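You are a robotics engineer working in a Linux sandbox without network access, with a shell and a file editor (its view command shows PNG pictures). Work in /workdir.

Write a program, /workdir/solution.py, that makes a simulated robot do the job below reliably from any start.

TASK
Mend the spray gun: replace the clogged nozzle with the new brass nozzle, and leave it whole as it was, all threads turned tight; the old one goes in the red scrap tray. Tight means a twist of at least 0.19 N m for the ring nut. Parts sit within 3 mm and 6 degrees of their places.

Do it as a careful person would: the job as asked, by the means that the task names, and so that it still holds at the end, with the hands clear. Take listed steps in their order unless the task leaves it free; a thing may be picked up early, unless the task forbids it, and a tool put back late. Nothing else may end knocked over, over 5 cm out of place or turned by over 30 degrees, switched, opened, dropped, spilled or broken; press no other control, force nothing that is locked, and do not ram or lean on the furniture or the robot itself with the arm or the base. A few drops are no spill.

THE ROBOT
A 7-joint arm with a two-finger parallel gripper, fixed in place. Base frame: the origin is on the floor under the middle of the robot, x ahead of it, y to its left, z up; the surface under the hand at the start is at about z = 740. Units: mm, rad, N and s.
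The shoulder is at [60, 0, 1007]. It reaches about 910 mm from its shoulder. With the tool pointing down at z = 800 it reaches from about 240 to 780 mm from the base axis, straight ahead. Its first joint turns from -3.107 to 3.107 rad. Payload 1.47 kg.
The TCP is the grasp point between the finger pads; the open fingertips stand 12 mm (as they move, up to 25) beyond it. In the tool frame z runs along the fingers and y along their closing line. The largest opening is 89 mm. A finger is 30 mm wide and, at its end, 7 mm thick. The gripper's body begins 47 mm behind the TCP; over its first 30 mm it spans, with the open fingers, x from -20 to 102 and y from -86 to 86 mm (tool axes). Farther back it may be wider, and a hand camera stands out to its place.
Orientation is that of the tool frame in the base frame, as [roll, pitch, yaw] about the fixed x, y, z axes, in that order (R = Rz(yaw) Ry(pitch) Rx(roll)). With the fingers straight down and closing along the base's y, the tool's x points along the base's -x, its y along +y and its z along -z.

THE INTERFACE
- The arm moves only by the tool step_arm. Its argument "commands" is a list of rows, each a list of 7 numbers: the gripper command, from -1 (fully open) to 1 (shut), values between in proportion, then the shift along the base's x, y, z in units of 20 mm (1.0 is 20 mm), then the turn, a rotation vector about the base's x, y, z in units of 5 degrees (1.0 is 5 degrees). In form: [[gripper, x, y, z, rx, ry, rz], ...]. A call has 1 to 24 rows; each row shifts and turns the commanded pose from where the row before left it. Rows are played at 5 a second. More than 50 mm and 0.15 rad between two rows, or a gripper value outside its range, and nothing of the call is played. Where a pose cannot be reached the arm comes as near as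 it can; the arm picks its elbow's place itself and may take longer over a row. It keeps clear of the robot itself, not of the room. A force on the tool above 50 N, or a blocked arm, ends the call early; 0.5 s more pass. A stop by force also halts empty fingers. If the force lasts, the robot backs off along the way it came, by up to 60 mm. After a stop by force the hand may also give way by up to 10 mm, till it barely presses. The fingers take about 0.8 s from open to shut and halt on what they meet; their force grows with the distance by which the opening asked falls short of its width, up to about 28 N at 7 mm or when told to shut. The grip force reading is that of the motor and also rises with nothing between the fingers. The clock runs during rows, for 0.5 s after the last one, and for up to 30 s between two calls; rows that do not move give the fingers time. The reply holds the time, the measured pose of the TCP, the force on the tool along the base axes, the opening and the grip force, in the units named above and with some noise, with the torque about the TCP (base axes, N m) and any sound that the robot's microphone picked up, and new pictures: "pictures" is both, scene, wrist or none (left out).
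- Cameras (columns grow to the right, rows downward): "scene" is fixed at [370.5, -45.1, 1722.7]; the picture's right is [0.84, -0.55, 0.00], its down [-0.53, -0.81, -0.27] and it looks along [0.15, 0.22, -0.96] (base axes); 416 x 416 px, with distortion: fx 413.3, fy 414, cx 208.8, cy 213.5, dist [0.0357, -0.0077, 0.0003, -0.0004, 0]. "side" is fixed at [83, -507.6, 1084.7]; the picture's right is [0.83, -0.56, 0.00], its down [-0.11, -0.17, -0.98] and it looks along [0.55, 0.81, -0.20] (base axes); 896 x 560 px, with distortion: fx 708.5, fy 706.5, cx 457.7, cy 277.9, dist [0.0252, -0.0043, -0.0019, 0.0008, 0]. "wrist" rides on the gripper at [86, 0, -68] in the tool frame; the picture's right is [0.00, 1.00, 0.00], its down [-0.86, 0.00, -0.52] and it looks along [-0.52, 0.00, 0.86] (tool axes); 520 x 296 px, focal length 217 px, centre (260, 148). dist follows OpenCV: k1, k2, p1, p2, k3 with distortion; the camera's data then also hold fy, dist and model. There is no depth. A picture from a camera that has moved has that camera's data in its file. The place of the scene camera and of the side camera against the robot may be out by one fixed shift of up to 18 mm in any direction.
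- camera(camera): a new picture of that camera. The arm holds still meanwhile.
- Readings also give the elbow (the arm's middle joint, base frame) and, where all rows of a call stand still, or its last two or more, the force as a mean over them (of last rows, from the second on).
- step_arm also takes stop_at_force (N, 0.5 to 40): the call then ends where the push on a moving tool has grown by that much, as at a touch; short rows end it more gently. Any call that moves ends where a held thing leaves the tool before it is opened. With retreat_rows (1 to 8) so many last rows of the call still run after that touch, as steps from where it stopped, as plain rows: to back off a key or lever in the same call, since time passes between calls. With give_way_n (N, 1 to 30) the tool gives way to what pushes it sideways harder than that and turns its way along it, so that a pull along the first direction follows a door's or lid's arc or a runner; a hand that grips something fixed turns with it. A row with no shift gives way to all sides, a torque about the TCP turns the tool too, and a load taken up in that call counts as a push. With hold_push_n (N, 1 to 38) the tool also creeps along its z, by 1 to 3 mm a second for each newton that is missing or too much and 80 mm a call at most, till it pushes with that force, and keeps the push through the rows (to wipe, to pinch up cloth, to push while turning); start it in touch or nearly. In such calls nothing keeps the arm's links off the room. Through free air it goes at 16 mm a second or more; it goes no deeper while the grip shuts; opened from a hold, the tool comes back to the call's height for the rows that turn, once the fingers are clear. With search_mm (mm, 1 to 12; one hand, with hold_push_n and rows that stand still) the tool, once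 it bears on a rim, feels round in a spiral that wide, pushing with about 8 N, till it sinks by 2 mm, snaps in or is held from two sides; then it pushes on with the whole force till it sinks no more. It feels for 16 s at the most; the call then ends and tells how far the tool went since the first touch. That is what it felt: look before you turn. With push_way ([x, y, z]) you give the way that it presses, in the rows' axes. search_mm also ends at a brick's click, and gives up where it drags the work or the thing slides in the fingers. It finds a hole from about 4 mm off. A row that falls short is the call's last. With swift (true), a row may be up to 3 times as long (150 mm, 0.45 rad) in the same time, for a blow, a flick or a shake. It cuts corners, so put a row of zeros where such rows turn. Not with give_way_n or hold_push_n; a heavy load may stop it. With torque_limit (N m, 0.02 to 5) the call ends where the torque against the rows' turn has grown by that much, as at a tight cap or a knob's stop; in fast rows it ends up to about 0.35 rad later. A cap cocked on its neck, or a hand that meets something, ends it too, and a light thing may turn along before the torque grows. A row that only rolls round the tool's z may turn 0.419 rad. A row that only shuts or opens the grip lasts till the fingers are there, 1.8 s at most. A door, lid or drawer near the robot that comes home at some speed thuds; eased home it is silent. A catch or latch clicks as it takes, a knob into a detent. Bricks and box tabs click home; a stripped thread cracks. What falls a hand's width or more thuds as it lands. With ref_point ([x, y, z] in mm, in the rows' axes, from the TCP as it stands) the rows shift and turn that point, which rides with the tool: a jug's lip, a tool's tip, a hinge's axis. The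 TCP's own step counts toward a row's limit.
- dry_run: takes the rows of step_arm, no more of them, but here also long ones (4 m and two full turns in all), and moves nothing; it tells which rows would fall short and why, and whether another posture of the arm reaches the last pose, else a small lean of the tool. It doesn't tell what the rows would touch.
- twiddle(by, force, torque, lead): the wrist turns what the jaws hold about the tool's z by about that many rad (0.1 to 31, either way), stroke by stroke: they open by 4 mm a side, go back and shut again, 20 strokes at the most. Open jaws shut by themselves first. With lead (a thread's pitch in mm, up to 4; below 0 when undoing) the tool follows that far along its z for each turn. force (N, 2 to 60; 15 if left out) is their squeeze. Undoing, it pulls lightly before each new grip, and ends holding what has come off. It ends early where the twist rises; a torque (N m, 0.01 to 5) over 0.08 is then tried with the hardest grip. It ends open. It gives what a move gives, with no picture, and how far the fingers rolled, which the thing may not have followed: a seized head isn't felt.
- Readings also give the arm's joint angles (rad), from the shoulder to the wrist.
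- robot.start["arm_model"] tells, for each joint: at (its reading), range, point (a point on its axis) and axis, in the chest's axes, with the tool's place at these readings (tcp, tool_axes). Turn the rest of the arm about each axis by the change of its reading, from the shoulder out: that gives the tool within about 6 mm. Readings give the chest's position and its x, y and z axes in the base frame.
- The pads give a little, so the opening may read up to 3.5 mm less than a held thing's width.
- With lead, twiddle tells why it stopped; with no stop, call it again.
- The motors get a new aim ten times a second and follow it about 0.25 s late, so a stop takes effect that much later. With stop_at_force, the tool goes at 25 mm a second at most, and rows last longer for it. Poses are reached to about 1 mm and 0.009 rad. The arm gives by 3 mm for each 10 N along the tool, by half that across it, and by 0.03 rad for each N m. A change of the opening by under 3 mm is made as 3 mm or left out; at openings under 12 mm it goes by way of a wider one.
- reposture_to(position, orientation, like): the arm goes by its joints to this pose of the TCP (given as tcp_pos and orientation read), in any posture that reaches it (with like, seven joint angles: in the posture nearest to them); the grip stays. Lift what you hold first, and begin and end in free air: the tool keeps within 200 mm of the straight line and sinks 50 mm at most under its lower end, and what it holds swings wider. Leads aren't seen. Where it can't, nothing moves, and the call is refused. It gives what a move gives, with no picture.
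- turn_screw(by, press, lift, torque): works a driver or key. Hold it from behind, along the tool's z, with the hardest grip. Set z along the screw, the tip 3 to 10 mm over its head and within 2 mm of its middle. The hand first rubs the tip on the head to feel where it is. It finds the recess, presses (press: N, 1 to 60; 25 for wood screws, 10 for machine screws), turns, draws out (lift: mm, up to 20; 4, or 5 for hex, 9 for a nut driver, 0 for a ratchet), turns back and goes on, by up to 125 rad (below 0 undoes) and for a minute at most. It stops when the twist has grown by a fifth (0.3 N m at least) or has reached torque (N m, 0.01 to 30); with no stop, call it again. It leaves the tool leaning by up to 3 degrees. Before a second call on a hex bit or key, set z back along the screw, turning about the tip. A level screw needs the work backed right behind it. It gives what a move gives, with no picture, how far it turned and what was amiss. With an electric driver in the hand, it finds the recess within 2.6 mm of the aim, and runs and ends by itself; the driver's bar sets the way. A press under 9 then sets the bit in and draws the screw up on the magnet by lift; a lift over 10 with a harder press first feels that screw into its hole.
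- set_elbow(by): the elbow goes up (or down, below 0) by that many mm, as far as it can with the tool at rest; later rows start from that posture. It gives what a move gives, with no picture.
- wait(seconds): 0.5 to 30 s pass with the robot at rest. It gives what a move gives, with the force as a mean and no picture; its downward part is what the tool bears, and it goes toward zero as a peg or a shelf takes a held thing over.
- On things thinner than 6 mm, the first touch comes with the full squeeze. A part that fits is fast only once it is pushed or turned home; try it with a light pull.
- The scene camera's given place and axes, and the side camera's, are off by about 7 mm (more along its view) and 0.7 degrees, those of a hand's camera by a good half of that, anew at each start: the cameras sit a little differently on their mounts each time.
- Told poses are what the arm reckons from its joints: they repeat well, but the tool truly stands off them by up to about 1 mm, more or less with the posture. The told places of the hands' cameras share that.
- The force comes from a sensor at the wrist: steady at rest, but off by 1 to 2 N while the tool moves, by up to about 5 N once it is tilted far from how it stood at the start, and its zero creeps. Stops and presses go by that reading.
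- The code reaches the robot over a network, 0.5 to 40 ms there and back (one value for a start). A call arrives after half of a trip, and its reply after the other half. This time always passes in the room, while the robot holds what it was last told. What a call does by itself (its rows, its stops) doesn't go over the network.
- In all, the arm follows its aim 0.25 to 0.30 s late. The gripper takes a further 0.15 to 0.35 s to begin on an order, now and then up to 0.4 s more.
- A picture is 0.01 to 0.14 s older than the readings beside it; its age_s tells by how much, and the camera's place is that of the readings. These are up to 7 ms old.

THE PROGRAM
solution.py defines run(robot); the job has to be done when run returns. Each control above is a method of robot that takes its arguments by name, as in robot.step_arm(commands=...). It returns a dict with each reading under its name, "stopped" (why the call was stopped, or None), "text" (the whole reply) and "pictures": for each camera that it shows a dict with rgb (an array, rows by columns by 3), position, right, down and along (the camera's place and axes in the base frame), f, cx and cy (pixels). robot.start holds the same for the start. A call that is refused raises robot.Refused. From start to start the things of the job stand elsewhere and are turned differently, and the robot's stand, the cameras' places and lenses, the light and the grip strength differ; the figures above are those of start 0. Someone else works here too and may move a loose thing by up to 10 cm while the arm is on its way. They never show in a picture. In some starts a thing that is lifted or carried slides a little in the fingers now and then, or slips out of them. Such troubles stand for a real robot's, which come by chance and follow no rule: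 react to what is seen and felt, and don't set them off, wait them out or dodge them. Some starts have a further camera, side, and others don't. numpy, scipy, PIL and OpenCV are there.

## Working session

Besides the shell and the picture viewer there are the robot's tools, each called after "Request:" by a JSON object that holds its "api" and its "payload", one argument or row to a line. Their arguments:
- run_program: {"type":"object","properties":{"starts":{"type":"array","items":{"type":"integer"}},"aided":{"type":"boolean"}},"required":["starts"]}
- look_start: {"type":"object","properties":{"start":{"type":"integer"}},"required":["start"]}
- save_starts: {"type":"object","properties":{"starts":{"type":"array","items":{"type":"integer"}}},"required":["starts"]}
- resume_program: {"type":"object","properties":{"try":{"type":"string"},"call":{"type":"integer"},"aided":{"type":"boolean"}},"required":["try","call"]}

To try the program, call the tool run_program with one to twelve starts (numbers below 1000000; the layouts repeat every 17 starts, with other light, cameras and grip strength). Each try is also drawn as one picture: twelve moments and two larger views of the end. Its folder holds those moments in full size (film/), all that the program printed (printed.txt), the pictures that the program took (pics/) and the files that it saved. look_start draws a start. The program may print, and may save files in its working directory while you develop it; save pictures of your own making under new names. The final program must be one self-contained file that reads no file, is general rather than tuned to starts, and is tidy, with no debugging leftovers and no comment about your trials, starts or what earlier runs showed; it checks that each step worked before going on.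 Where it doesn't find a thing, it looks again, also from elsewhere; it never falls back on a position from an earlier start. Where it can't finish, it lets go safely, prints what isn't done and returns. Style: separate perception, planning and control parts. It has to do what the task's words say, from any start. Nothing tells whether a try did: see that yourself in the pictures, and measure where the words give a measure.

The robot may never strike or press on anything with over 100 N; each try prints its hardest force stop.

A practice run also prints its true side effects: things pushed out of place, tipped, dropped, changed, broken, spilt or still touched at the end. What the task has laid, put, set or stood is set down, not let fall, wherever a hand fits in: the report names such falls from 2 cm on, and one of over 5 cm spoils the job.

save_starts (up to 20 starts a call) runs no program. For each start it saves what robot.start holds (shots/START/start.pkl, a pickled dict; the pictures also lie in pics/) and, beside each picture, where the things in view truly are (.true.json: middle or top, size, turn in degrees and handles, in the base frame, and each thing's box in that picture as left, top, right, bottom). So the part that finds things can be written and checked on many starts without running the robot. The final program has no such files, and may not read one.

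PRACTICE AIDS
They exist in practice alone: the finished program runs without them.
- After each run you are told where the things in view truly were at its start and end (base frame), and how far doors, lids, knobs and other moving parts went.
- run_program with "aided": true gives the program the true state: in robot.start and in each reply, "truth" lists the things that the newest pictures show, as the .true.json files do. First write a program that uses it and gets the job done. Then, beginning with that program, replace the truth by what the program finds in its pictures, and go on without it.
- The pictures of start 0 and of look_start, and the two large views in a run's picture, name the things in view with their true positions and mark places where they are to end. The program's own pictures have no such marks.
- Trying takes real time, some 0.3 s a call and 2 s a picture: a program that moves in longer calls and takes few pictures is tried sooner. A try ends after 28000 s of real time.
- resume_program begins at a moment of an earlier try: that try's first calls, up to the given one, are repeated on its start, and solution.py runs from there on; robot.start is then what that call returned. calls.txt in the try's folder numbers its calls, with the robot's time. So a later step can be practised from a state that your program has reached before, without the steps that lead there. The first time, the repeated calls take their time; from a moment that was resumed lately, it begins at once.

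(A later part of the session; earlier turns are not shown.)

```bash
cd /workdir && cat src/20_view.py src/21_calib.py src/22_fit.py
```

```text
# ============================================================================
# Perception
# ============================================================================

class View:
    """A picture with its camera.  `mount` corrects the told place of the hand camera."""

    def __init__(self, picture, tool=None, width=None):
        self.rgb = np.asarray(picture["rgb"], np.float32)[..., :3]
        axes = np.column_stack([picture[k] for k in ("right", "down", "along")]).astype(float)
        self.told = Pose(np.array(picture["position"], float), Rotation.from_matrix(axes).as_matrix())
        self.camera = self.told
        self.focal = np.array([picture["f"], picture.get("fy", picture["f"])], float)
        self.centre = np.array([picture["cx"], picture["cy"]], float) - 0.5
        self.radial = np.array(picture.get("dist", (0.0, 0.0)), float)[:2]
        self.size = np.array(self.rgb.shape[1::-1])
        self.tool, self.width = tool, width
        self.colours = Colours(self.rgb)

    def remount(self, mount):
        self.camera = self.told * mount
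        return self

    def project(self, points):
        local = self.camera.undo(points)
        xy = local[..., :2] / np.maximum(local[..., 2:], 1.0)
        if self.radial.any():
            r2 = np.minimum((xy ** 2).sum(-1, keepdims=True), 2.0)
            xy = xy * (1 + self.radial[0] * r2 + self.radial[1] * r2 ** 2)
        return xy * self.focal + self.centre

    def rays(self, pixels):
        xy = (np.asarray(pixels, float) - self.centre) / self.focal
        r2 = (xy ** 2).sum(-1, keepdims=True)
        xy = xy / (1 + self.radial[0] * r2 + self.radial[1] * r2 ** 2)
        return np.concatenate([xy, np.ones_like(r2)], -1) @ self.camera.R.T

    def on_level(self, pixels, z):
        """Where the pixels' rays meet the level plane at height z."""
        rays = self.rays(pixels)
        return self.camera.p + rays * (z - self.camera.p[2]) / np.minimum(rays[..., 2:], -0.02)

    def clear(self):
        """The pixels that the robot's own fingers don't cover."""
        covered = np.zeros(self.rgb.shape[:2], np.uint8)
        for block in fingers(self.width).solids if self.tool else ():
            corners = (self.tool * block.place).apply(list(itertools.product(*zip(block.low, block.high))))
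            cv2.fillConvexPoly(covered, cv2.convexHull(self.project(corners).astype(np.int32)), 1)
        return ~grown(covered, 3)

    def shows(self, pixels, margin=2):
        return ((pixels >= margin) & (pixels <= self.size - 1 - margin)).all(-1)


def sample(image, pixels):
    """Bilinear values of an image at an array of pixels; zero outside it."""
    flat = np.asarray(pixels, np.float32).reshape(-1, 2)
    count = len(flat)
    rows = np.resize(flat, (count // 1024 + 1, 1024, 2)) if count > 1024 else flat[None]
    values = cv2.remap(image, rows, None, cv2.INTER_LINEAR, borderMode=cv2.BORDER_CONSTANT)
    return values.reshape((-1,) + image.shape[2:])[:count].reshape(pixels.shape[:-1] + image.shape[2:])


def disc(radius):
    return cv2.getStructuringElement(cv2.MORPH_ELLIPSE, (2 * radius + 1, 2 * radius + 1))


def opened(mask, radius):
    return cv2.morphologyEx(mask.astype(np.uint8), cv2.MORPH_OPEN, disc(radius)) > 0


def grown(mask, radius):
    return cv2.dilate(mask.astype(np.uint8), disc(radius)) > 0


def ramp(value, low, high):
    return np.clip((value - low) / (high - low), 0, 1).astype(np.float32)


class Colours:
    """Soft colour classes (0 to 1) of a picture, relative to the bench's wood in it."""

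    def __init__(self, rgb):
        self.log = np.log(cv2.GaussianBlur(rgb, (0, 0), 0.7) + 10)
        red, green, blue = np.moveaxis(self.log, -1, 0)
        warm, yellow, light = red - green, green - blue, self.log.mean(-1)
        likely = (warm > 0.02) & (warm < 0.45) & (yellow > 0.12) & (yellow < 0.65) & (light > 4.2)
        if likely.mean() < 0.02:
            likely = np.ones_like(likely)
        warm, yellow, light = (c - np.median(c[likely]) for c in (warm, yellow, light))
        self.green = ramp(warm, -0.25, -0.40) * ramp(yellow, -0.42, -0.32)
        self.blue = ramp(yellow, -0.48, -0.64) * ramp(warm, -0.25, -0.42)
        self.red = ramp(warm, 0.28, 0.48) * ramp(yellow, 0.05, -0.10)
        self.brass = ramp(yellow, 0.14, 0.36) * ramp(warm, -0.22, -0.12)
        self.black = ramp(light, -0.85, -1.25) * (1 - self.blue) * (1 - self.brass) * (1 - self.red)
        self.beige = ramp(np.abs(warm + 0.04), 0.30, 0.20) * ramp(np.abs(yellow + 0.08), 0.38, 0.28) * (1 - self.black)
        self.changed = np.zeros_like(light)
        self.wood = (ramp(np.abs(warm), 0.22, 0.14) * ramp(yellow, -0.24, -0.16)
                     * ramp(yellow, 0.32, 0.22) * ramp(light, -1.0, -0.75))


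def mark_changes(view, earlier, level):
    """Marks the beige things in a view that an earlier one from the same place doesn't show.  Shadows count little."""
    pixels = np.dstack(np.meshgrid(np.arange(view.size[0]), np.arange(view.size[1])))
    before = earlier.project(view.on_level(pixels, level))
    usable = earlier.clear & ~grown(np.maximum(earlier.colours.black, earlier.colours.blue) > 0.5, 2)
    valid = view.clear & (sample(usable.astype(np.float32), before) > 0.99) & earlier.shows(before, 6)
    change = cv2.GaussianBlur(view.colours.log - sample(earlier.colours.log, before), (0, 0), 1.0)
    change -= np.median(change[valid], axis=0)
    change -= cv2.GaussianBlur(np.clip(change, -0.08, 0.08) * valid[..., None], (0, 0), 15)
    lighter = change.mean(-1)
    size = np.max([lighter, -0.4 * lighter, 1.5 * np.ptp(change, axis=-1)], axis=0)
    view.colours.changed = ramp(cv2.GaussianBlur(size, (0, 0), 1.2), 0.06, 0.16) * valid * view.colours.beige
    return view


class Chart:
    """A square grid on a level plane, on which pictures are laid out flat."""

    def __init__(self, centre, span, cell):
        self.cell, self.count = cell, int(span / cell)
        self.corner = np.array(centre[:2], float) - span / 2
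        steps = np.arange(self.count) * cell
        self.xy = np.stack(np.meshgrid(self.corner[0] + steps, self.corner[1] + steps), -1)

    def points(self, cells, z):
        xy = self.corner + np.asarray(cells, float) * self.cell
        return np.concatenate([xy, np.full(xy.shape[:-1] + (1,), z)], -1)

    def cells(self, points):
        return (np.asarray(points, float)[..., :2] - self.corner) / self.cell

    def depth(self, mask):
        """How far each cell lies inside a mask; below zero outside it."""
        mask = np.pad(mask, 1)
        depth = ndimage.distance_transform_edt(mask) - ndimage.distance_transform_edt(~mask)
        return (depth[1:-1, 1:-1] * self.cell).astype(np.float32)

    def hull(self, points):
        """The mask of the cells between these points."""
        corners = cv2.convexHull(self.cells(points).round().astype(np.int32))
        return cv2.fillConvexPoly(np.zeros((self.count,) * 2, np.uint8), corners, 1) > 0

    def value(self, layer, points):
        return sample(layer, np.clip(self.cells(points), 0, self.count - 1))

    def lay_out(self, view, images, z):
        pixels = view.project(np.dstack([self.xy, np.full(self.xy.shape[:2], z)])).astype(np.float32)
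        return [cv2.remap(np.asarray(image, np.float32), pixels, None, cv2.INTER_LINEAR) for image in images]


def bench_mask(view):
    """Pixels of bare wood, with the paint spots on it."""
    return ~opened(view.colours.wood < 0.5, 4) & ~opened(view.colours.black > 0.5, 2)


def grain_matches(views, chart, level, reach):
    """Spots of the bench top seen twice: rows of view, view, pixel, pixel."""
    half, flats = 13, []
    for view in views:
        grain, bench = chart.lay_out(view, [view.colours.log[..., 1:].mean(-1), bench_mask(view)], level)
        grain = cv2.GaussianBlur(grain, (0, 0), 0.8) - cv2.GaussianBlur(grain, (0, 0), 5)
        near = np.linalg.norm(chart.xy - view.camera.p[:2], axis=-1) < 1.3 * (view.camera.p[2] - level)
        usable = cv2.erode(((bench > 0.9) & near).astype(np.uint8), np.ones((2 * half + 5,) * 2, np.uint8))
        usable = np.pad(usable[40:-40, 40:-40], 40)
        spots = cv2.goodFeaturesToTrack(grain, 250, 0.005, 14, mask=usable, blockSize=9)
        flats.append((grain, usable, [] if spots is None else spots.reshape(-1, 2).astype(int)))
    rows = []
    for i, j in itertools.permutations(range(len(views)), 2):
        for x, y in [spot for spot in flats[i][2] if flats[j][1][spot[1], spot[0]]][:40]:
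            patch = flats[i][0][y - half:y + half + 1, x - half:x + half + 1]
            area = flats[j][0][y - half - reach:y + half + reach + 1, x - half - reach:x + half + reach + 1]
            likeness = cv2.matchTemplate(area, patch, cv2.TM_CCOEFF_NORMED)
            _, best, _, (u, v) = cv2.minMaxLoc(likeness)
            if best < 0.75 or min(u, v) == 0 or max(u, v) == 2 * reach:
                continue
            peak = likeness[v - 1:v + 2, u - 1:u + 2]
            slope = np.array([peak[1, 2] - peak[1, 0], peak[2, 1] - peak[0, 1]]) / 2
            mixed = (peak[2, 2] + peak[0, 0] - peak[0, 2] - peak[2, 0]) / 4
            curve = np.array([[peak[1, 2] + peak[1, 0] - 2 * best, mixed],
                              [mixed, peak[2, 1] + peak[0, 1] - 2 * best]])
            if np.linalg.eigvalsh(curve)[1] > -0.02:
                continue
            found = np.array([x + u - reach, y + v - reach]) - np.linalg.solve(curve, slope)
            rows.append([i, j, *views[i].project(chart.points([x, y], level)),
                         *views[j].project(chart.points(found, level))])
    return np.array(rows).reshape(-1, 6)


def calibrate(views, centre, level):
    """The hand camera's mount and the bench's height that make all pictures agree on the bench top.

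    Also returns points that were found to lie on the bench.
    """
    chart = Chart(centre, 1200, 1.25)
    spread = np.array([5.0, 5.0, 5.0, 0.01, 0.01, 0.01, 15.0])
    state = np.zeros(7)

    def apply(x):
        mount = Pose(x[:3], turn(x[3:6]))
        for view in views:
            view.remount(mount)
        return mount, level + x[6]

    def both_ends(x, rows):
        z = apply(x)[1]
        ends = np.zeros((2, len(rows), 3))
        for k, view in enumerate(views):
            for side in (0, 1):
                mine = rows[:, side] == k
                ends[side, mine] = view.on_level(rows[mine, 2 + 2 * side:4 + 2 * side], z)
        return ends

    def misfit(x, rows):
        first, second = both_ends(x, rows)
        return np.concatenate([(first - second)[:, :2].ravel(), 0.3 * x / spread])

    for reach, softness in ((20, 2.0), (5, 0.5)):
        rows = grain_matches(views, chart, apply(state)[1], reach)
        if len(rows) < 40:
            raise Trouble("too little of the bench top is in view")
        state = optimize.least_squares(misfit, state, args=(rows,), x_scale=spread,
                                       loss="cauchy", f_scale=softness).x
    first, second = both_ends(state, rows)
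    agree = np.linalg.norm(first - second, axis=1) < 1.2
    if agree.sum() < 40 or agree.mean() < 0.5:
        raise Trouble("the pictures of the bench top don't agree")
    return *apply(state), first[agree]


class Bench:
    """The bench top: its height, the part of it that has been seen, and the bare wood on that."""

    def __init__(self):
        self.level = BENCH_GUESS
        self.chart = Chart(SHOULDER + (330, 0, 0), 1600, 5.0)
        self.proven = np.zeros((0, 3))
        self.top = self.wood = np.zeros((self.chart.count,) * 2, bool)
        self.top_depth = None

    def extend(self, views, points):
        """Takes in more pictures, and points that lie on the bench."""
        self.proven = np.vstack([self.proven, points])
        self.top = self.chart.hull(self.proven)
        self.top_depth = self.chart.depth(self.top)
        layers = np.array([self.chart.lay_out(view, [bench_mask(view) & view.clear, view.clear], self.level)
                           for view in views]).sum(0)
        self.wood = self.wood | (layers[0] > 0.55 * np.maximum(layers[1], 1))

    def inside(self, points):
        return self.chart.value(self.top_depth, points)

    def keep(self, places, margin):
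        """The places that are on the bench or within `margin` of it, brought down to its level."""
        return [Pose(at_height(place.p, self.level), place.R) for place in places if self.inside(place.p) > -margin]


class EdgeEvidence:
    """For the outline points of a posed model in one view: how much edge there is at each offset."""

    def __init__(self, model, pose, view, screens, reach):
        eye = view.camera.p
        points, tangents, outward, colours = model.outline(pose, eye)
        self.total = len(points)
        seen = view.shows(view.project(points))
        if view.tool is not None:
            screens = [*screens, (fingers(view.width), view.tool)]
        for other, place in screens:
            seen &= ~other.hides(place, points, eye, 1.0)
        self.view, self.points, colours = view, points[seen], colours[seen]
        self.pixels = view.project(self.points)
        side = unit(np.cross(tangents[seen], eye - self.points))
        side *= np.sign((side * outward[seen]).sum(1, keepdims=True))
        self.normals = unit(view.project(self.points + side) - self.pixels)
        offsets = np.arange(-reach - 3, reach + 3.1, 0.5)
        line = self.pixels[:, None] + offsets[:, None] * self.normals[:, None]
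        self.offsets = offsets[6:-6]
        self.strength = np.zeros((len(line), len(self.offsets)))
        if len(line):
            self.strength = self.steps(line) * self.colour_gate(line, colours) * view.shows(line[:, 6:-6], 1)

    def steps(self, line):
        """Changes along the lines, with colour counting more than brightness."""
        rgb = ndimage.gaussian_filter1d(sample(self.view.rgb, line), 1.2, axis=1)
        change = (rgb[:, 7:-5] - rgb[:, 5:-7]) / (ndimage.uniform_filter1d(rgb, 12, axis=1)[:, 6:-6] + 20)
        grey = change.mean(-1, keepdims=True)
        power = grey[..., 0] ** 2 + 3 * ((change - grey) ** 2).sum(-1)
        crest = power / (ndimage.maximum_filter1d(power, 9, axis=1) + 1e-9)
        return power / (power + 0.07 ** 2) * crest ** 2

    def colour_gate(self, line, colours):
        """High where a solid's colour lies inside the offset and not outside it, where the bench is beige too."""
        gate = np.full((len(line), len(self.offsets)), 0.5)
        for colour in set(colours) - {"plain"}:
            mine = colours == colour
            share = sample(getattr(self.view.colours, colour), line[mine])
            inside = np.maximum(share[:, :-12], share[:, 3:-9])
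            outside = np.minimum(share[:, 12:], share[:, 9:-3]) * (0.55 if colour == "beige" else 1)
            gate[mine] = 0.08 + 0.92 * np.clip(1.5 * (inside - outside), 0, 1)
        return gate

    def shift(self, moved_points):
        return ((self.view.project(moved_points) - self.pixels) * self.normals).sum(-1)

    def pull(self, at, blur):
        """The offsets that the edges near `at` draw the points to, and the trust in them."""
        weights = self.strength * np.exp(-0.5 * ((self.offsets - at[:, None]) / blur) ** 2)
        mass = weights.sum(1) + 1e-9
        return (weights * self.offsets).sum(1) / mass, mass / (mass + 1.0)

    def support(self):
        return self.strength[:, np.abs(self.offsets) <= 0.5].max(1) if len(self.points) else np.zeros(0)


@dataclass
class Fit:
    pose: Pose
    support: float   # how well the outline in view lies on edges of the right colour, 0 to 1
    seen: float      # the share of the outline that is in view


def freedom(shift=(0, 0, 0), swing=(0, 0, 0), axes=np.eye(3)):
    """The ways in which a pose may be off: one row of shift and rotation vector for each spread given."""
    ways = np.kron(np.eye(2), axes.T) * np.array([*shift, *swing], float)[:, None]
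    return ways[ways.any(1)]


def fit_model(model, start, views, ways, reach=10, screens=(), pivot=18.0):
    """Moves a model from `start`, in the given ways, till its outline lies on the edges in the views."""
    centre = start.apply(pivot * UP)

    def posed(amounts):
        twist = amounts @ ways
        rotation = turn(twist[3:])
        return Pose(centre + twist[:3] + rotation @ (start.p - centre), rotation @ start.R)

    amounts = np.zeros(len(ways))
    for span in (reach, max(reach / 2, 4), 3, 3):
        pose = posed(amounts)
        evidence = [EdgeEvidence(model, pose, view, screens, math.ceil(span)) for view in views]
        evidence = [e for e in evidence if len(e.points)]
        if not evidence:
            return Fit(start, 0.0, 0.0)
        nudges = [posed(amounts + 0.01 * way) * pose.inverse() for way in np.eye(len(ways))]
        slopes = [np.column_stack([e.shift(nudge.apply(e.points)) / 0.01 for nudge in nudges]) for e in evidence]
        step = np.zeros(len(ways))
        for blur in np.geomspace(span / 2, max(span / 6, 0.8), 10):
            matrix, vector = np.eye(len(ways)), -amounts
            for e, slope in zip(evidence, slopes):
                target, trust = e.pull(slope @ step, blur)
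                weighted = slope.T * trust / blur
                matrix, vector = matrix + weighted @ slope, vector + weighted @ target
            step = np.linalg.solve(matrix, vector)
        amounts = amounts + step
    return rate(model, posed(amounts), views, screens)


def misfit(model, pose, views, screens):
    """The mean distance in pixels from the model's silhouette to the strongest edges near it."""
    offsets, trusts = [], []
    for view in views:
        edges = EdgeEvidence(model, pose, view, screens, 3)
        outer = ~model.hides(pose, view.camera.p + 500 * view.rays(edges.pixels + edges.normals), view.camera.p, 0.0)
        edges.strength **= 3
        offset, trust = edges.pull(np.zeros(len(outer)), 5.0)
        offsets += list(np.abs(offset[outer]))
        trusts += list(trust[outer])
    return np.dot(offsets, trusts) / (sum(trusts) + 1e-9)


def rate(model, pose, views, screens=()):
    evidence = [EdgeEvidence(model, pose, view, screens, 3) for view in views]
    support = np.concatenate([e.support() for e in evidence])
    return Fit(pose, support.sum() / (len(support) + 5), len(support) / max(sum(e.total for e in evidence), 1))
```

```bash
cd /workdir && cat src/23_find.py src/40_arm.py
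```

```text
SLIDING = freedom(shift=(8, 8, 0), swing=(0, 0, 0.1))
TUMBLING = freedom(shift=(6, 6, 4), swing=(0.06, 0.06, 0.3))


FOUND = 0.38   # the least support with which a loose part counts as found


def colour_map(views, chart, colour, z):
    """For each cell of the level z, the share of the views that see this colour there."""
    layers = np.array([chart.lay_out(view, [getattr(view.colours, colour) * view.clear, view.clear], z)
                       for view in views])
    return layers[:, 0].sum(0) / np.maximum(layers[:, 1].sum(0), 1)


def likely_places(views, colour, z, footprint, size, turns=1, least=0.3):
    """Poses on the level z, best first, where a footprint is filled with a colour and its surroundings are not."""
    cell = 5.0 if size > 100 else 3.0
    chart = Chart(SHOULDER + (330, 0, 0), 1600, cell)
    seen = colour_map(views, chart, colour, z)
    steps = np.arange(-(size / 2 + 30) // cell, (size / 2 + 30) // cell + 1.5) * cell
    x, y = np.meshgrid(steps - steps.mean(), steps - steps.mean())
    yaws, scores = np.arange(turns) * math.pi / turns, []
    for yaw in yaws:
        inside = footprint(x * math.cos(yaw) + y * math.sin(yaw), y * math.cos(yaw) - x * math.sin(yaw))
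        around = grown(inside, round(24 / cell)) & ~grown(inside, round(11 / cell))
        scores.append(cv2.filter2D(seen, -1, inside / inside.sum() - around / around.sum()))
    best = np.max(scores, axis=0) * (radius_of(chart.xy) > 200) * (radius_of(chart.xy) < 830)
    rows, columns = np.nonzero((best > least) & (best == ndimage.maximum_filter(best, round(size / cell))))
    return [Pose.upright(chart.points((column, row), z), yaws[np.argmax([score[row, column] for score in scores])])
            for row, column in sorted(zip(rows, columns), key=lambda place: -best[place])]


def rectangle(block):
    return lambda x, y: (abs(x) < block.high[0]) & (abs(y) < block.high[1])


def good_fits(model, starts, views, ways, least=0.0, least_seen=0.0, **options):
    """The fits from several starting poses, best first, without the poor ones."""
    fits = [fit_model(model, start, views, ways, **options) for start in starts]
    return sorted((fit for fit in fits if fit.support >= least and fit.seen >= least_seen), key=lambda f: -f.support)


def best_fit(*arguments, **options):
    return next(iter(good_fits(*arguments, **options)), None)


def find_gun(views, level, least=0.3):
    places = likely_places(views, "green", level + 12, rectangle(PLATE), 250, turns=24, least=0.2)
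    starts = [Pose.upright(at_height(place.p - PLATE.place.p[0] * heading(place.yaw + half), level), place.yaw + half)
              for place in places[:3] for half in (0, math.pi)]
    return best_fit(GUN, starts, views, SLIDING, least)


def find_tray(views, bench):
    places = likely_places(views, "red", bench.level + 14, rectangle(TRAY.solids[0]), 150, turns=18)
    return best_fit(TRAY, bench.keep(places, 100)[:3], views, SLIDING, 0.35)


def find_board(views, bench):
    """The spares board has the bench's colour, so it is found by its two holes."""
    places = likely_places(views, "black", bench.level + 23, lambda x, y: np.hypot(abs(x) - 25, y) < 7, 66, turns=24)
    return best_fit(BOARD, bench.keep(places, 60)[:6], views, SLIDING, 0.38, reach=6)


def find_scrap(view, tray):
    """The spot in the red tray that has the old nozzle's colour and size, or None."""
    x, y = np.meshgrid(np.arange(-48, 49), np.arange(-39, 40))
    points = tray.apply(np.dstack([x, y, np.full(x.shape, 18)]))
    filled = ndimage.uniform_filter(sample(view.colours.beige * view.clear, view.project(points)), 17, mode="constant")
    dbg("scrap", round(float(filled.max()), 2))
    return at_height(points[filled > 0.9 * filled.max()].mean(0), tray.p[2]) if filled.max() > 0.55 else None


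def part_spots(part, views, bench):
    """Spots on the bench, likeliest first, where there is something of a part's colour and size."""
    radius = 0.42 * part.width
    places = likely_places(views, part.colour, bench.level + 14, lambda x, y: np.hypot(x, y) < radius, 2.4 * radius)
    return sorted((place.p for place in bench.keep(places, 70)), key=lambda spot: bench.inside(spot) < 0)


def resting_axes(part):
    """The ways in which a part may come to rest: on its foot, upside down, and on its side."""
    eighths = np.arange(8) * math.pi / 4
    spins = [turn(angle * UP) for angle in (eighths[:4] if part.keyed else [0.0])]
    ends = [np.eye(3)] + ([turn([0, math.pi, 0])] if part in (RING, CAP) else [])
    side = turn([0, math.radians(101 if part is CAP else 90), 0])
    return [axes @ spin for axes in ends + [turn(yaw * UP) @ side for yaw in eighths] for spin in spins]


def around(spot, step, rings=1):
    """A spot and more in rings round it, all about a step apart."""
    return [spot] + [spot + ring * step * heading(k * math.pi / 3 / ring)
                     for ring in range(1, rings + 1) for k in range(6 * ring)]


def scattered(pose, step):
    return [Pose(p, pose.R) for p in around(pose.p, step)]


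def find_part(part, spots, views, screens):
    """Fits a loose part near the spots: roughly as it would rest there, then finely and free to lean on things."""
    options = dict(least_seen=0.35, screens=screens, pivot=part.height / 2)
    starts = [part.resting(axes, spot) for spot in spots for axes in resting_axes(part)]
    starts = [start for ways, count in ((freedom((6, 6, 0), (0, 0, 0.3)), 4), (TUMBLING, 3))
              for fit in good_fits(part.model, starts, views, ways, **options)[:count]
              for start in scattered(fit.pose, 4)]
    fits = good_fits(part.model, starts, views, TUMBLING, FOUND, reach=4, **options)
    fit = next((fit for fit in fits if part.lowest(fit.pose) > min(spot[2] for spot in spots) - 6), None)
    return tell_ends(part, fit, views, screens) if fit and part is NEW_NOZZLE else fit


def tell_ends(nozzle, fit, views, screens):
    """The fit, or the nozzle end for end.  Standing, its tip shows the dark orifice; lying, its silhouette tells."""
    reverse = fit.pose * Pose(nozzle.height * UP, turn([0, math.pi, 0]))
    other = best_fit(nozzle.model, scattered(reverse, 3), views, TUMBLING, reach=4, screens=screens)
    if is_lying(fit.pose):
        return min(fit, other, key=lambda either: misfit(nozzle.model, either.pose, views, screens))
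    tip = fit.pose.apply(around(nozzle.height * UP, 1.0, 2))
    return other if any(sample(view.colours.brass, view.project(tip)).min() > 0.5 for view in views) else fit


def find_again(part, pose, view, screens):
    """Fits a part where it is expected to lie."""
    ways = freedom((4, 4, 0), (0, 0, 0.15 if part.keyed or is_lying(pose) else 0))
    return best_fit(part.model, scattered(pose, 3), [view], ways, 0.25, reach=4, screens=screens, pivot=part.height / 2)


def head_poses(part, gun):
    """The ways in which a part may come to rest on the gun's head, other than on its seat."""
    seat, face = part.on_gun(gun), gun.p + HEAD_TOP * UP
    if part in (CAP, RING):
        spins = [turn(k * math.pi / 4 * UP) for k in range(4 if part.keyed else 1)]
        poses = [Pose(seat.p + higher * UP, turn(lean) @ spin) for spin in spins for higher in (0, 12, 24, 34)
                 for lean in around(0 * UP, 0.25)[:7 if higher else 1]]
        hooked = [(turn(lean * np.cross(UP, heading(side))), face + 20 * heading(side) + higher * UP)
                  for side in np.arange(12) * math.pi / 6 for lean, higher in ((0.6, 28), (1.15, 20))]
        return poses + [Pose(middle - part.height / 2 * axes[:, 2], axes) for axes, middle in hooked if part is RING]
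    return ([part.resting(axes, spot) for spot in around(face, 13) for axes in resting_axes(part)]
            + [part.resting(turn([0, math.pi, 0]), face - 7 * UP)])


def is_bare(gun, view):
    """Whether the face of the gun's head is smooth all round, with nothing on it."""
    colours = sample(view.colours.log, view.project(gun.apply(circle(14.5, HEAD_TOP, 1.2)[0])))
    return np.abs(colours - np.roll(colours, 3, axis=0)).max() < 0.22


def find_on_head(part, gun, views, screens):
    """Fits a part on the gun's head.  Any pose but its seat has to fit clearly better."""
    if all(is_bare(gun, view) for view in views):
        return None
    spin, options = 0.2 * part.keyed, dict(least_seen=0.35, screens=screens, pivot=part.height / 2)
    seated = best_fit(part.model, [part.on_gun(gun)], views, freedom((3, 3, 4), (0.03, 0.03, spin)), 0.3, **options)
    least = seated.support + 0.04 if seated else 0.3
    ways = freedom((4, 4, 4), (0.1, 0.1, 0.3))
    return best_fit(part.model, head_poses(part, gun), views, ways, least, **options) or seated


def find_in_jaws(part, in_hand, view):
    """Fits an upright part in the jaws, down which it may have slid."""
    starts = [(view.tool * in_hand).shifted(-lower * UP) for lower in (0, 4, 8, 12)]
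    ways = freedom(shift=(0.5, 0.7, 2), swing=(0, 0, 0.05 if part.keyed else 0), axes=view.tool.R)
    return best_fit(part.model, starts, [view], ways, 0.2, reach=6, pivot=part.height / 2)


# ============================================================================
# Control
# ============================================================================

GIVE = np.array([0.2, 0.2, 0.3])   # how far the arm gives for each newton


class Arm:
    """Moves the hand through absolute poses, and keeps the latest readings."""

    def __init__(self, robot):
        self.robot = robot
        self.jaws = -1.0
        self.mount = Pose.upright((0, 0, 0))
        self.tare = np.zeros(4)
        self.read(robot.start)
        self.aim = self.tool

    def read(self, reply):
        self.reply = reply
        axes = Rotation.from_euler("xyz", reply["orientation"]).as_matrix()
        self.tool = Pose(np.array(reply["tcp_pos"], float), axes)
        self.force = np.array(reply["force"], float) - self.tare[:3]
        self.twist = reply["moment"][2] - self.tare[3]
        self.width = reply["width"]

    @property
    def roll(self):
        """The hand's turn from the outward direction, counted on past half a turn as the wrist is."""
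        roll, wrist = roll_of(self.aim), -self.reply["joint angles"][6]
        return roll if abs(roll) < 2.6 else wrist + wrap(roll - wrist)

    def rows(self, poses):
        return [[self.jaws, *((new.p - old.p) / 20).tolist(), *(np.degrees(rotvec_of(new.R @ old.R.T)) / 5).tolist()]
                for old, new in zip([self.aim, *poses], poses)]

    def play(self, poses, **options):
        """Goes through the poses, one row each, in whole tenths of a mm.  Returns whether it got to the last."""
        poses = [Pose(self.aim.p + np.round(pose.p - self.aim.p, 1), pose.R) for pose in poses]
        for first in range(0, len(poses), 24):
            batch = poses[first:first + 24]
            self.read(self.robot.step_arm(commands=self.rows(batch), **options))
            if self.reply["stopped"] or "out of reach" in self.reply["text"]:
                self.aim = self.tool
                return False
            self.aim = batch[-1]
        return True

    def move(self, *goals, step=32.0, **options):
        poses, roll = [self.aim], self.roll
        for goal in goals:
            poses += line_of_poses(poses[-1], roll, goal, step, 0.14)
            roll = roll_of(goal)
        return self.play(poses[1:], **options)

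    def feel(self, goal, force=3.0):
        """Moves slowly till the goal or a touch.  Returns whether it touched."""
        start, way = self.aim.p, unit(goal.p - self.aim.p)
        touched = not self.move(goal, step=3.0, stop_at_force=force)
        if touched:
            self.aim = Pose(start + way * ((self.tool.p - start) @ way), goal.R)
        return touched

    def is_at(self, pose):
        return np.linalg.norm(self.tool.p - pose.p) < 1.6 and np.linalg.norm(rotvec_of(pose.R @ self.tool.R.T)) < 0.02

    def settle(self):
        """In free air, makes up for what is left between the aim and the hand's place."""
        goal = self.aim
        if not self.is_at(goal):
            self.rest()
        if not self.is_at(goal):
            dbg("SETTLE", self.tool.p - goal.p, np.degrees(rotvec_of(goal.R @ self.tool.R.T)))
            self.aim = self.tool
            self.play([goal])

    def search(self):
        """Feels round in a spiral, pushing lightly, till the held part sinks into its place."""
        if self.play([self.aim] * 2, hold_push_n=5, search_mm=6, push_way=[0, 0, -1]):
            self.aim = self.tool.shifted(-GIVE * self.force * UP)

    def zero_force(self):
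        self.tare = self.tare + [*self.force, self.twist]
        self.read(self.reply)

    def comply(self, push=0.0):
        """Goes along with something fixed that the jaws hold, till it only presses down on it with `push`."""
        excess = self.force - push * UP
        if np.linalg.norm(excess) > 2.0:
            self.play([self.aim.shifted(GIVE * excess)])

    def spin(self, angle, rate=0.4, lead=0.0, **options):
        """Turns the hand about the vertical, anticlockwise from above, and rises by `lead` for each turn."""
        count = math.ceil(abs(angle) / rate)
        return self.play([Pose(self.aim.p + lead * part / math.tau * UP, turn(part * UP) @ self.aim.R)
                          for part in np.arange(1, count + 1) * angle / count], **options)

    def open(self, width):
        jaws = float(np.clip(1 - 2 * width / 89, -1, 1))
        if jaws != self.jaws:
            self.jaws = jaws
            self.play([self.aim])

    def shut(self):
        self.open(0)

    def holds(self, width):
        return self.jaws == 1 and self.reply["finger_force"] > 8 and abs(self.width - width) < 0.12 * width + 2

    def rest(self):
        """Stands still, for steady readings."""
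        self.play([self.aim] * 2)

    def look(self):
        self.play([self.aim], pictures="wrist")
        return View(self.reply["pictures"]["wrist"], self.tool, self.width).remount(self.mount)

    def overview(self):
        return View(self.robot.camera(camera="scene")["pictures"]["scene"])

    def is_tangled(self):
        """Whether the shoulder or the forearm has wound round, which brings joints near their ends."""
        joints = self.reply["joint angles"]
        return abs(joints[2]) > 1.5 or abs(joints[4]) > 1.7

    def untangle(self):
        """Goes back to the plain posture with the elbow up.  The hand swings about meanwhile."""
        like = [azimuth(self.tool.p), 0.0, 0.0, 1.7, 0.0, 1.7, -roll_of(self.tool)]
        with contextlib.suppress(self.robot.Refused):
            self.read(self.robot.reposture_to(position=self.reply["tcp_pos"], orientation=self.reply["orientation"],
                                              like=like))
            self.aim = self.tool
        dbg("untangled", self.reply["joint angles"])

    def raise_elbow(self):
        self.read(self.robot.set_elbow(by=150))
```

```bash
cd /workdir && sed -n 1,124p src/50_job.py; sed -n 195,330p src/50_job.py
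```

```text
# ============================================================================
# The job
# ============================================================================

TRIES = 10
STROKE = 4.0          # the turn of one stroke on the ring nut
SNUG = 0.12           # the twist that tells that the ring nut has met its seat
TIGHT = 0.30          # the twist that it is given
TIGHT_ENOUGH = 0.22   # the least that counts, with a margin for the sensor


class Mishap(Exception):
    """A step went wrong in a way that can be put right."""


def persevere(step, *arguments):
    """Does a step, and again after each mishap."""
    for _ in range(TRIES):
        try:
            return step(*arguments)
        except Mishap as mishap:
            print(f"{mishap}; putting that right")
    raise Trouble("one step went wrong too often")


class Job:
    def __init__(self, robot):
        self.arm = Arm(robot)
        self.site = Site()
        self.load = None
        self.hints = {}          # for parts whose place isn't known: spots to look at first
        self.last_seen = {}
        self.first_views = []    # the bench as it was at the start
        self.scrapped = False
        self.whole = self.tight = True

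    # -- getting about ---------------------------------------------------------

    def travel(self, goal):
        arm = self.arm
        if arm.is_tangled():
            self.climb()
        arrived = arm.move(*self.site.route(arm.aim, arm.roll, goal, arm.width, self.load))
        self.check_hold()
        if not arrived or np.linalg.norm(arm.tool.p - goal.p) > 12:
            self.rise()
            raise Mishap("the hand didn't get to its place")
        arm.settle()

    def rise(self, by=HOVER):
        self.arm.move(within_reach(backed_off(self.arm.aim, by)), step=15)
        self.check_hold()

    def climb(self):
        """Takes the hand high above everything on the bench, where a tangled arm has room to unwind."""
        arm, level = self.arm, self.site.level
        arm.move(within_reach(Pose(at_height(arm.aim.p, max(arm.aim.p[2], level + 290)), arm.aim.R)))
        if arm.is_tangled():
            arm.move(hand_at(at_height(SHOULDER + 400 * heading(azimuth(arm.aim.p)), level + 380), roll_of(arm.aim)))
            arm.untangle()
        self.check_hold()

    def check_hold(self):
        if self.load and not self.arm.holds(self.load.grasp.width):
            self.let_go("has slipped out")

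    def let_go(self, why):
        """Opens the jaws and gives up the load, which then has to be looked for."""
        lost, self.load = self.load, None
        self.hints[lost.part] = [at_height(self.arm.tool.p, self.site.level)]
        self.arm.open(lost.grasp.opening)
        raise Mishap(f"the {lost.part.name} {why}")

    # -- finding things --------------------------------------------------------

    def views_from(self, poses):
        """Pictures from poses high above everything on the bench."""
        views = []
        for pose in poses:
            if not views or self.arm.is_tangled():
                self.climb()
            self.arm.move(pose)
            views.append(self.arm.look())
        return views

    def survey(self, centre):
        return self.views_from(survey_poses(centre, self.site.level, math.copysign(1, self.arm.roll)))

    def survey_centres(self, first):
        """Where to survey: around `first`, then to its left and right, and further round."""
        return [SHOULDER + radius_of(first) * heading(np.clip(azimuth(first) + aside, -1.4, 1.4))
                for aside in (0, 0.45, -0.45, 0.9, -0.9)]

    def get_bearings(self):
        """Calibrates the hand camera, maps the bench, and finds the gun and the tray."""
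        arm, site = self.arm, self.site
        arm.raise_elbow()
        sightings = [find_gun([view], site.level) for view in (arm.look(), arm.overview())]
        sighting = max(filter(None, sightings), key=lambda fit: fit.support, default=None)
        for centre in self.survey_centres(sighting.pose.p if sighting else arm.tool.p):
            views = self.survey(centre)
            try:
                arm.mount, site.bench.level, points = calibrate(views, centre, site.level)
            except Trouble as trouble:
                print(f"{trouble}; looking from elsewhere")
                continue
            site.bench.extend(views, points)
            self.first_views += views
            fits = find_gun(views, site.level), find_tray(views, site.bench), find_board(views, site.bench)
            site.gun, site.tray, site.board = (fit.pose if fit else old for fit, old
                                               in zip(fits, (site.gun, site.tray, site.board)))
            if site.gun and site.tray:
                break
        else:
            raise Trouble("the spray gun and the scrap tray weren't both found")
        site.map_open_bench()
        self.hints[NEW_NOZZLE] = site.unexplained(part_spots(NEW_NOZZLE, views, site.bench), NEW_NOZZLE)[:3]
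        side = math.copysign(1, arm.roll)
        close = [self.look_at_gun(side * roll) for roll in (2.0, 0.4, -1.2)]
        arm.mount, site.bench.level, _ = calibrate(views + close, centre, site.level)
        site.gun = Pose(at_height(site.gun.p, site.level), site.gun.R)
        site.gun = fit_model(gun_with(site.mounted), site.gun, close, freedom((4, 4, 1), (0, 0, 0.05)), reach=5).pose
        dbg("calib", arm.mount.p, site.level, site.gun.p)

            fits = (find_part(part, spots, views, site.things(part)) for spots in site.places_near(spot, part, views))
            fit = next(filter(None, fits), None)
            dbg("examine", part.name, spot, fit and round(fit.support, 2))
            if fit is None or flat_distance(part.middle(fit.pose), spot) < 35:
                break
            spot = at_height(part.middle(fit.pose), site.level)
        return fit and fit.pose

    def examine_head(self, *parts):
        """The poses of these parts on the gun's head; None for one that isn't there."""
        site = self.site
        views = self.two_views(at_height(site.gun.p, site.gun.p[2] + HEAD_HOVER - 105), site.handle_roll())
        screens = [(part.model, part.on_gun(site.gun)) for part in parts]
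        site.gun = fit_model(GUN, site.gun, views, SLIDING, reach=6, screens=screens).pose
        fits = [find_on_head(part, site.gun, views, site.things(part)) for part in parts]
        for part, fit in zip(parts, fits): dbg("head", part.name, site.gun.p, fit and (fit.pose.p - part.on_gun(site.gun).p, round(math.degrees(fit.pose.lean), 1), round(math.degrees(wrap(fit.pose.yaw - site.gun.yaw)), 1), round(fit.support, 2)))
        return [fit and fit.pose for fit in fits]

    def likely_spots(self, part, hints):
        """Spots to look at for a part, as they come up.  The old nozzle shows only as a change on the bench."""
        site = self.site
        yield from hints
        if part is OLD_NOZZLE:
            for _ in range(2):
                in_tray = find_scrap(self.look_at_tray(), site.tray)
                yield from [] if in_tray is None else [in_tray]
                views = self.views_from([view.tool for view in self.first_views])
                views = [mark_changes(view, first, site.level) for view, first in zip(views, self.first_views)]
                yield from site.unexplained(part_spots(part, views, site.bench), part)[:6]
        else:
            for centre in self.survey_centres(hints[0] if hints else site.gun.p):
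                views = self.survey(centre)
                with contextlib.suppress(Trouble):
                    site.bench.extend(views, calibrate(views, centre, site.level)[2])
                    site.map_open_bench()
                yield from site.unexplained(part_spots(part, views, site.bench), part)[:4]

    def locate(self, part):
        """Finds a loose part, wherever it has got to."""
        site, hints = self.site, self.hints.get(part, [])
        near_head = site.has_place_for(part) and any(flat_distance(spot, site.gun.p) < 130 for spot in hints)
        pose = self.examine_head(part)[0] if near_head else None
        pose = pose or next(filter(None, (self.examine(part, spot) for spot in self.likely_spots(part, hints))), None)
        if pose is None:
            raise Trouble(f"the {part.name} can't be found")
        site.loose[part] = part.turned_like(pose, self.last_seen.get(part, pose))
        dbg("located", part.name, part.middle(pose), round(math.degrees(pose.lean), 1), round(math.degrees(bearing(pose.axis))))

    def forget(self, part):
        """Keeps a part's place as no more than a hint."""
        self.last_seen[part] = self.site.loose.pop(part)
        self.hints[part] = [at_height(part.middle(self.last_seen[part]), self.site.level)]

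    # -- taking and setting down -----------------------------------------------

    def grip(self, part, pose, grasp):
        """Goes in to a grasp, shuts the jaws and checks that the part is between them."""
        arm, tool = self.arm, grasp.tool
        start = arm.aim
        arm.move(backed_off(tool, min(36.0, (tool.p - start.p) @ tool.axis)), step=15)
        if arm.feel(tool, force=4.0):
            if (tool.p - arm.tool.p) @ tool.axis > 3:
                arm.move(start, step=10)
                raise Mishap(f"the fingers met something on the way to the {part.name}")
            arm.move(backed_off(arm.aim, 1.5))
        in_hand = arm.tool.inverse() * pose
        arm.shut()
        if not arm.holds(grasp.width):
            arm.open(grasp.opening)
            arm.move(start, step=10)
            raise Mishap(f"the jaws didn't shut on the {part.name}")
        self.load = Load(part, in_hand.shifted([0, -part.middle(in_hand)[1], 0]), grasp)

    def draw_off(self, part):
        """Lifts a held part straight off the gun's head, giving way where it binds."""
        arm, start, top = self.arm, self.arm.tool.p[2], self.site.gun.p[2] + HEAD_HOVER
        for _ in range(4):
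            arm.comply()
            bound = arm.feel(Pose(at_height(arm.aim.p, top), arm.aim.R), force=5.0)
            self.check_hold()
            if not bound or arm.tool.p[2] > top - 8:
                return
            if part is RING and arm.tool.p[2] < start + 1.0:
                self.unscrew()
        arm.comply()
        self.let_go("is stuck on the gun")

    def pick_loose(self, part, grasp):
        """Takes a loose part, after a last look from just behind the grasp."""
        arm, site = self.arm, self.site
        pose = site.loose[part]
        arm.open(grasp.opening)
        site.failed.append(grasp.tool)
        self.travel(within_reach(backed_off(grasp.tool, HOVER)))
        fit = find_again(part, pose, arm.look(), site.things(part))
        self.forget(part)
        shift = fit and part.middle(fit.pose) - part.middle(pose)
        dbg("pick", grasp.kind, part.name, shift if fit else np.zeros(3), fit and round(fit.support, 2), round(roll_of(grasp.tool), 2), round(math.degrees(yaw_and_tilt(grasp.tool.R)[1])), grasp.opening, np.array(site.room(grasp.tool, grasp.opening, part)))
        if fit is None or np.linalg.norm(shift) > 5:
            raise Mishap(f"the {part.name} isn't where it was")
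        arm.zero_force()
        self.grip(part, fit.pose, dataclasses.replace(grasp, tool=grasp.tool.shifted(shift)))
        site.failed.pop()
        if site.is_on_head(pose):
            self.draw_off(part)
        else:
            self.rise()

    def pick_from_gun(self, part):
        arm, site = self.arm, self.site
        roll = -STROKE / 2 if part is RING else site.handle_roll()
        arm.open(part.width + OPENING)
        self.look_at_gun(roll)
        pose = part.on_gun(site.gun)
        if part is not RING:
            site.mounted.remove(part)
            site.loose[part] = pose
            self.forget(part)
        self.grip(part, pose, Grasp(hand_at(pose.p + part.hold * UP, roll), part.width))
        if part is RING:
            self.unscrew()
            site.mounted.remove(part)
        self.draw_off(part)

    def pick(self, part, to_fit=False):
        """Takes a part from wherever it is.  One that is `to_fit` is first moved and stood up as need be."""
        arm, site = self.arm, self.site
        if self.load and to_fit and self.load.grasp.kind != "axial":
            self.park()
        if self.load:
            return
        if part in site.mounted:
            return self.pick_from_gun(part)
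        for _ in range(TRIES):
            if part not in site.loose:
                self.locate(part)
```

```bash
cd /workdir && sed -n 331,600p src/50_job.py
```

```text
            pose = site.loose[part]
            grasp = site.grasp(part, pose, arm.roll, to_fit)
            if grasp is None:
                raise Trouble(f"there is no room to take the {part.name}")
            self.pick_loose(part, grasp)
            if grasp.kind == "axial" or not to_fit:
                return
            self.park(quarter_turned(pose.R, grasp.tool) if grasp.kind == "turning" else None)
            self.forget(part)
        raise Trouble(f"the {part.name} can't be stood up")

    def set_down(self, way, level):
        """Lowers the held part till it stands on the level, lets go of it and backs off."""
        arm, site, tool, part = self.arm, self.site, way.tool, self.load.part
        site.failed.append(tool)
        self.travel(tool.shifted(30 * UP))
        touched = arm.feel(tool.shifted(-8 * UP))
        self.check_hold()
        dbg("set down", part.name, touched, arm.tool.p - tool.p, round(roll_of(tool), 2), round(math.degrees(yaw_and_tilt(tool.R)[1])))
        if not touched or arm.tool.p[2] > tool.p[2] + 20:
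            arm.move(tool.shifted(HOVER * UP), step=15)
            raise Mishap(f"the {part.name} didn't come to stand where it should")
        site.failed.pop()
        pose = arm.tool * self.load.pose
        site.loose[part] = part.resting(righted(pose.R) if is_upright(pose) else pose.R,
                                        at_height(part.middle(pose), level))
        self.load = None
        arm.open(way.opening)
        self.rise()

    def park(self, axes=None):
        """Sets the held part down on a free spot on the robot's side, as it is held or with the given axes."""
        arm, site = self.arm, self.site
        if axes is None:
            held = arm.tool * self.load.pose
            axes = righted(held.R) if is_upright(held) else held.R
        near = arm.tool.p - 80 * heading(azimuth(arm.tool.p))
        self.set_down(site.parking(self.load, axes, near, arm.roll), site.level)

    # -- the ring nut ----------------------------------------------------------

    def regrip(self, back):
        self.arm.open(RING.width + 10)
        self.arm.spin(back)
        self.arm.shut()

    def unscrew(self):
        """Undoes the ring nut stroke by stroke, till a light pull lifts it."""
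        arm = self.arm
        for _ in range(14):
            arm.comply()
            arm.spin(STROKE / 2 - arm.roll, lead=PITCH)
            arm.comply()
            top, height = arm.aim, arm.tool.p[2]
            dbg("unscrew", arm.tool.p, arm.force)
            arm.feel(top.shifted(7 * UP), force=4.0)
            if arm.tool.p[2] > height + 1.5:
                return
            self.check_hold()
            arm.move(top)
            self.regrip(-STROKE)
        raise Trouble("the ring nut doesn't come off")

    def screw_on(self):
        """Runs the ring nut down its thread.  Returns whether it turned far enough before it got snug."""
        arm, turned = self.arm, 0.0
        for _ in range(12):
            arm.comply()
            self.regrip(STROKE / 2 - arm.roll)    # the first time, this lets the nut settle on its thread
            arm.comply(push=2.0)
            before = arm.roll
            free = arm.spin(-STROKE / 2 - before, rate=0.3 if turned < 14 else 0.14, lead=PITCH, torque_limit=SNUG)
            turned += before - arm.roll
            dbg("screw", arm.tool.p, arm.force, round(arm.twist, 2), round(turned, 2), arm.reply["stopped"])
            if not free:
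                return turned > 0.7 * math.tau * RING.entry / PITCH
        return False

    def tighten(self):
        """Turns the snug ring nut on in small steps, pressing the gun on the bench.  Returns the twist reached."""
        arm, most = self.arm, 0.0
        if arm.roll < 0.6 - STROKE / 2:
            self.regrip(1.0)
        arm.comply(push=5.0)
        for _ in range(20):
            arm.spin(-0.04)
            arm.rest()
            most = max(most, arm.twist)
            dbg("tight", round(arm.twist, 2), round(roll_of(arm.tool), 3), arm.force, arm.width)
            if most > TIGHT - 0.015:
                break
        return most

    # -- the steps of the job --------------------------------------------------

    def take_off(self, part):
        """Takes a part off the gun and puts it on the bench."""
        site = self.site
        if not (self.load or part in site.mounted):
            self.locate(part)
            if not site.is_on_head(site.loose[part]):
                return
        self.pick(part)
        self.park()

    def scrap(self):
        """Sets the old nozzle down in the middle of the tray."""
        arm, site = self.arm, self.site
        self.pick(OLD_NOZZLE)
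        held = arm.tool * self.load.pose
        self.look_at_tray()
        way = next(site.set_downs(self.load, held.R, site.tray.p + TRAY_FLOOR * UP, arm.roll), None)
        if way is None:
            self.park()
            raise Mishap("the old nozzle doesn't go into the tray as it is held")
        self.set_down(way, site.level + TRAY_FLOOR)
        self.scrapped = True

    def check_scrap(self):
        """Sees that the old nozzle is in the tray, and puts it there if it isn't."""
        if not self.scrapped:
            self.scrap()
        if find_scrap(self.look_at_tray(), self.site.tray) is None:
            self.scrapped = False
            self.site.loose.pop(OLD_NOZZLE, None)
            raise Mishap("the old nozzle isn't in the tray")

    def dispose(self):
        """Gets rid of the old nozzle.  Once it is off the gun, the mending goes on even if it can't be taken up."""
        site = self.site
        try:
            persevere(self.check_scrap)
        except Trouble as trouble:
            if self.load or site.has_place_for(OLD_NOZZLE) and self.examine_head(OLD_NOZZLE)[0]:
                raise
            print(trouble)
            self.scrapped = find_scrap(self.look_at_tray(), site.tray) is not None

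    def measure_hold(self, view):
        """Measures how the held part sits in the jaws.  Returns whether it could."""
        fit = find_in_jaws(self.load.part, self.load.pose, view)
        dbg("hold", self.load.part.name, self.load.pose.p, fit and ((view.tool.inverse() * fit.pose).p, round(math.degrees(wrap(fit.pose.yaw - (view.tool * self.load.pose).yaw)), 1), round(fit.support, 2)))
        if fit:
            self.load.pose = view.tool.inverse() * fit.pose
        return fit is not None

    def set_on(self, roll):
        """Lowers the held part onto the gun's head, feeling for its place.  Returns whether it got there."""
        arm, site, part = self.arm, self.site, self.load.part
        top = arm.aim.p[2]
        tool = site.seating(self.load, roll).shifted(part.entry * UP)
        arm.move(Pose(at_height(tool.p, top), tool.R))
        for _ in range(4):
            for _ in range(2):
                touched = arm.feel(Pose(at_height(arm.aim.p, tool.p[2] - 5), arm.aim.R))
                self.check_hold()
                if arm.tool.p[2] < tool.p[2] + 2.5:
                    break
            dbg("set on", part.name, touched, arm.tool.p - tool.p, arm.force)
            if arm.tool.p[2] > tool.p[2] + 2.5:
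                arm.search()
                self.check_hold()
                dbg("search", arm.tool.p - tool.p, arm.force, arm.reply["stopped"])
            self.measure_hold(arm.look())
            tool = site.seating(self.load, roll).shifted(part.entry * UP)
            if touched and arm.tool.p[2] < tool.p[2] + 2.5:
                return True
        return False

    def put_on(self, part):
        """Takes a part to the gun's head and lets go of it there; the ring nut is screwed tight first."""
        arm, site = self.arm, self.site
        self.pick(part, to_fit=True)
        roll = roll_of(site.seating(self.load, STROKE / 2 if part is RING else np.clip(arm.roll, -0.6, 0.6)))
        if not (self.measure_hold(self.look_at_gun(roll)) and self.set_on(roll)):
            self.draw_off(part)
            self.park()
            self.forget(part)
            raise Mishap(f"the {part.name} didn't go on")
        if part is RING:
            self.tight = self.screw_on() and self.tighten() >= TIGHT_ENOUGH
        arm.comply()
        self.load = None
        arm.open(part.width + OPENING)
        site.mounted.append(part)

    def install(self, part):
        """Sees that a part sits right on the gun's head, after putting it there if need be."""
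        site = self.site
        if part not in site.mounted:
            self.put_on(part)
        pose, = self.examine_head(part)
        if not (pose and site.is_seated(part, pose, 2.5)):
            site.mounted.remove(part)
            seat = part.on_gun(site.gun)
            site.loose[part] = part.turned_like(pose or seat, seat)
            if pose is None:
                self.forget(part)
            raise Mishap(f"the {part.name} doesn't sit right")

    def check_head(self):
        """Sees whether the cap and the ring nut sit right."""
        poses = self.examine_head(CAP, RING)
        self.whole = all(pose and self.site.is_seated(part, pose, 3.5) for part, pose in zip((CAP, RING), poses))

    def open_head(self, *parts):
        self.tight = self.whole = False
        for part in parts:
            persevere(self.take_off, part)

    def close_head(self):
        persevere(self.install, CAP)
        persevere(self.put_on, RING)
        persevere(self.check_head)

    def mend(self):
        persevere(self.get_bearings)
        persevere(self.locate, NEW_NOZZLE)
        self.open_head(RING, CAP)
        self.dispose()
        persevere(self.install, NEW_NOZZLE)
        self.close_head()
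        for _ in range(3):
            if not (self.whole and self.tight):
                print("the head isn't whole and tight; taking the ring nut off again")
                self.open_head(RING)
                self.close_head()
        self.dispose()

    def leave(self):
        """Sets down whatever is still held, and takes the hand clear."""
        arm = self.arm
        with contextlib.suppress(Trouble):
            if self.load and self.load.part not in self.site.mounted:
                persevere(lambda: self.load and self.park())
        self.load = None
        arm.open(max(arm.width + OPENING, 50))
        self.climb()

    def undone(self):
        checks = {"the clogged nozzle isn't in the tray": self.scrapped,
                  "the brass nozzle isn't on the gun": NEW_NOZZLE in self.site.mounted,
                  "the air cap and the ring nut aren't both in place": self.whole,
                  "the ring nut isn't tight": self.tight}
        return [words for words, done in checks.items() if not done]


def run(robot):
    job = Job(robot)
    try:
        job.mend()
    except (Trouble, Mishap, robot.Refused) as trouble:
        print(f"stopping: {trouble}")
    with contextlib.suppress(robot.Refused):
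        job.leave()
    print("not done: " + "; ".join(job.undone()) if job.undone() else "the spray gun is mended")
```

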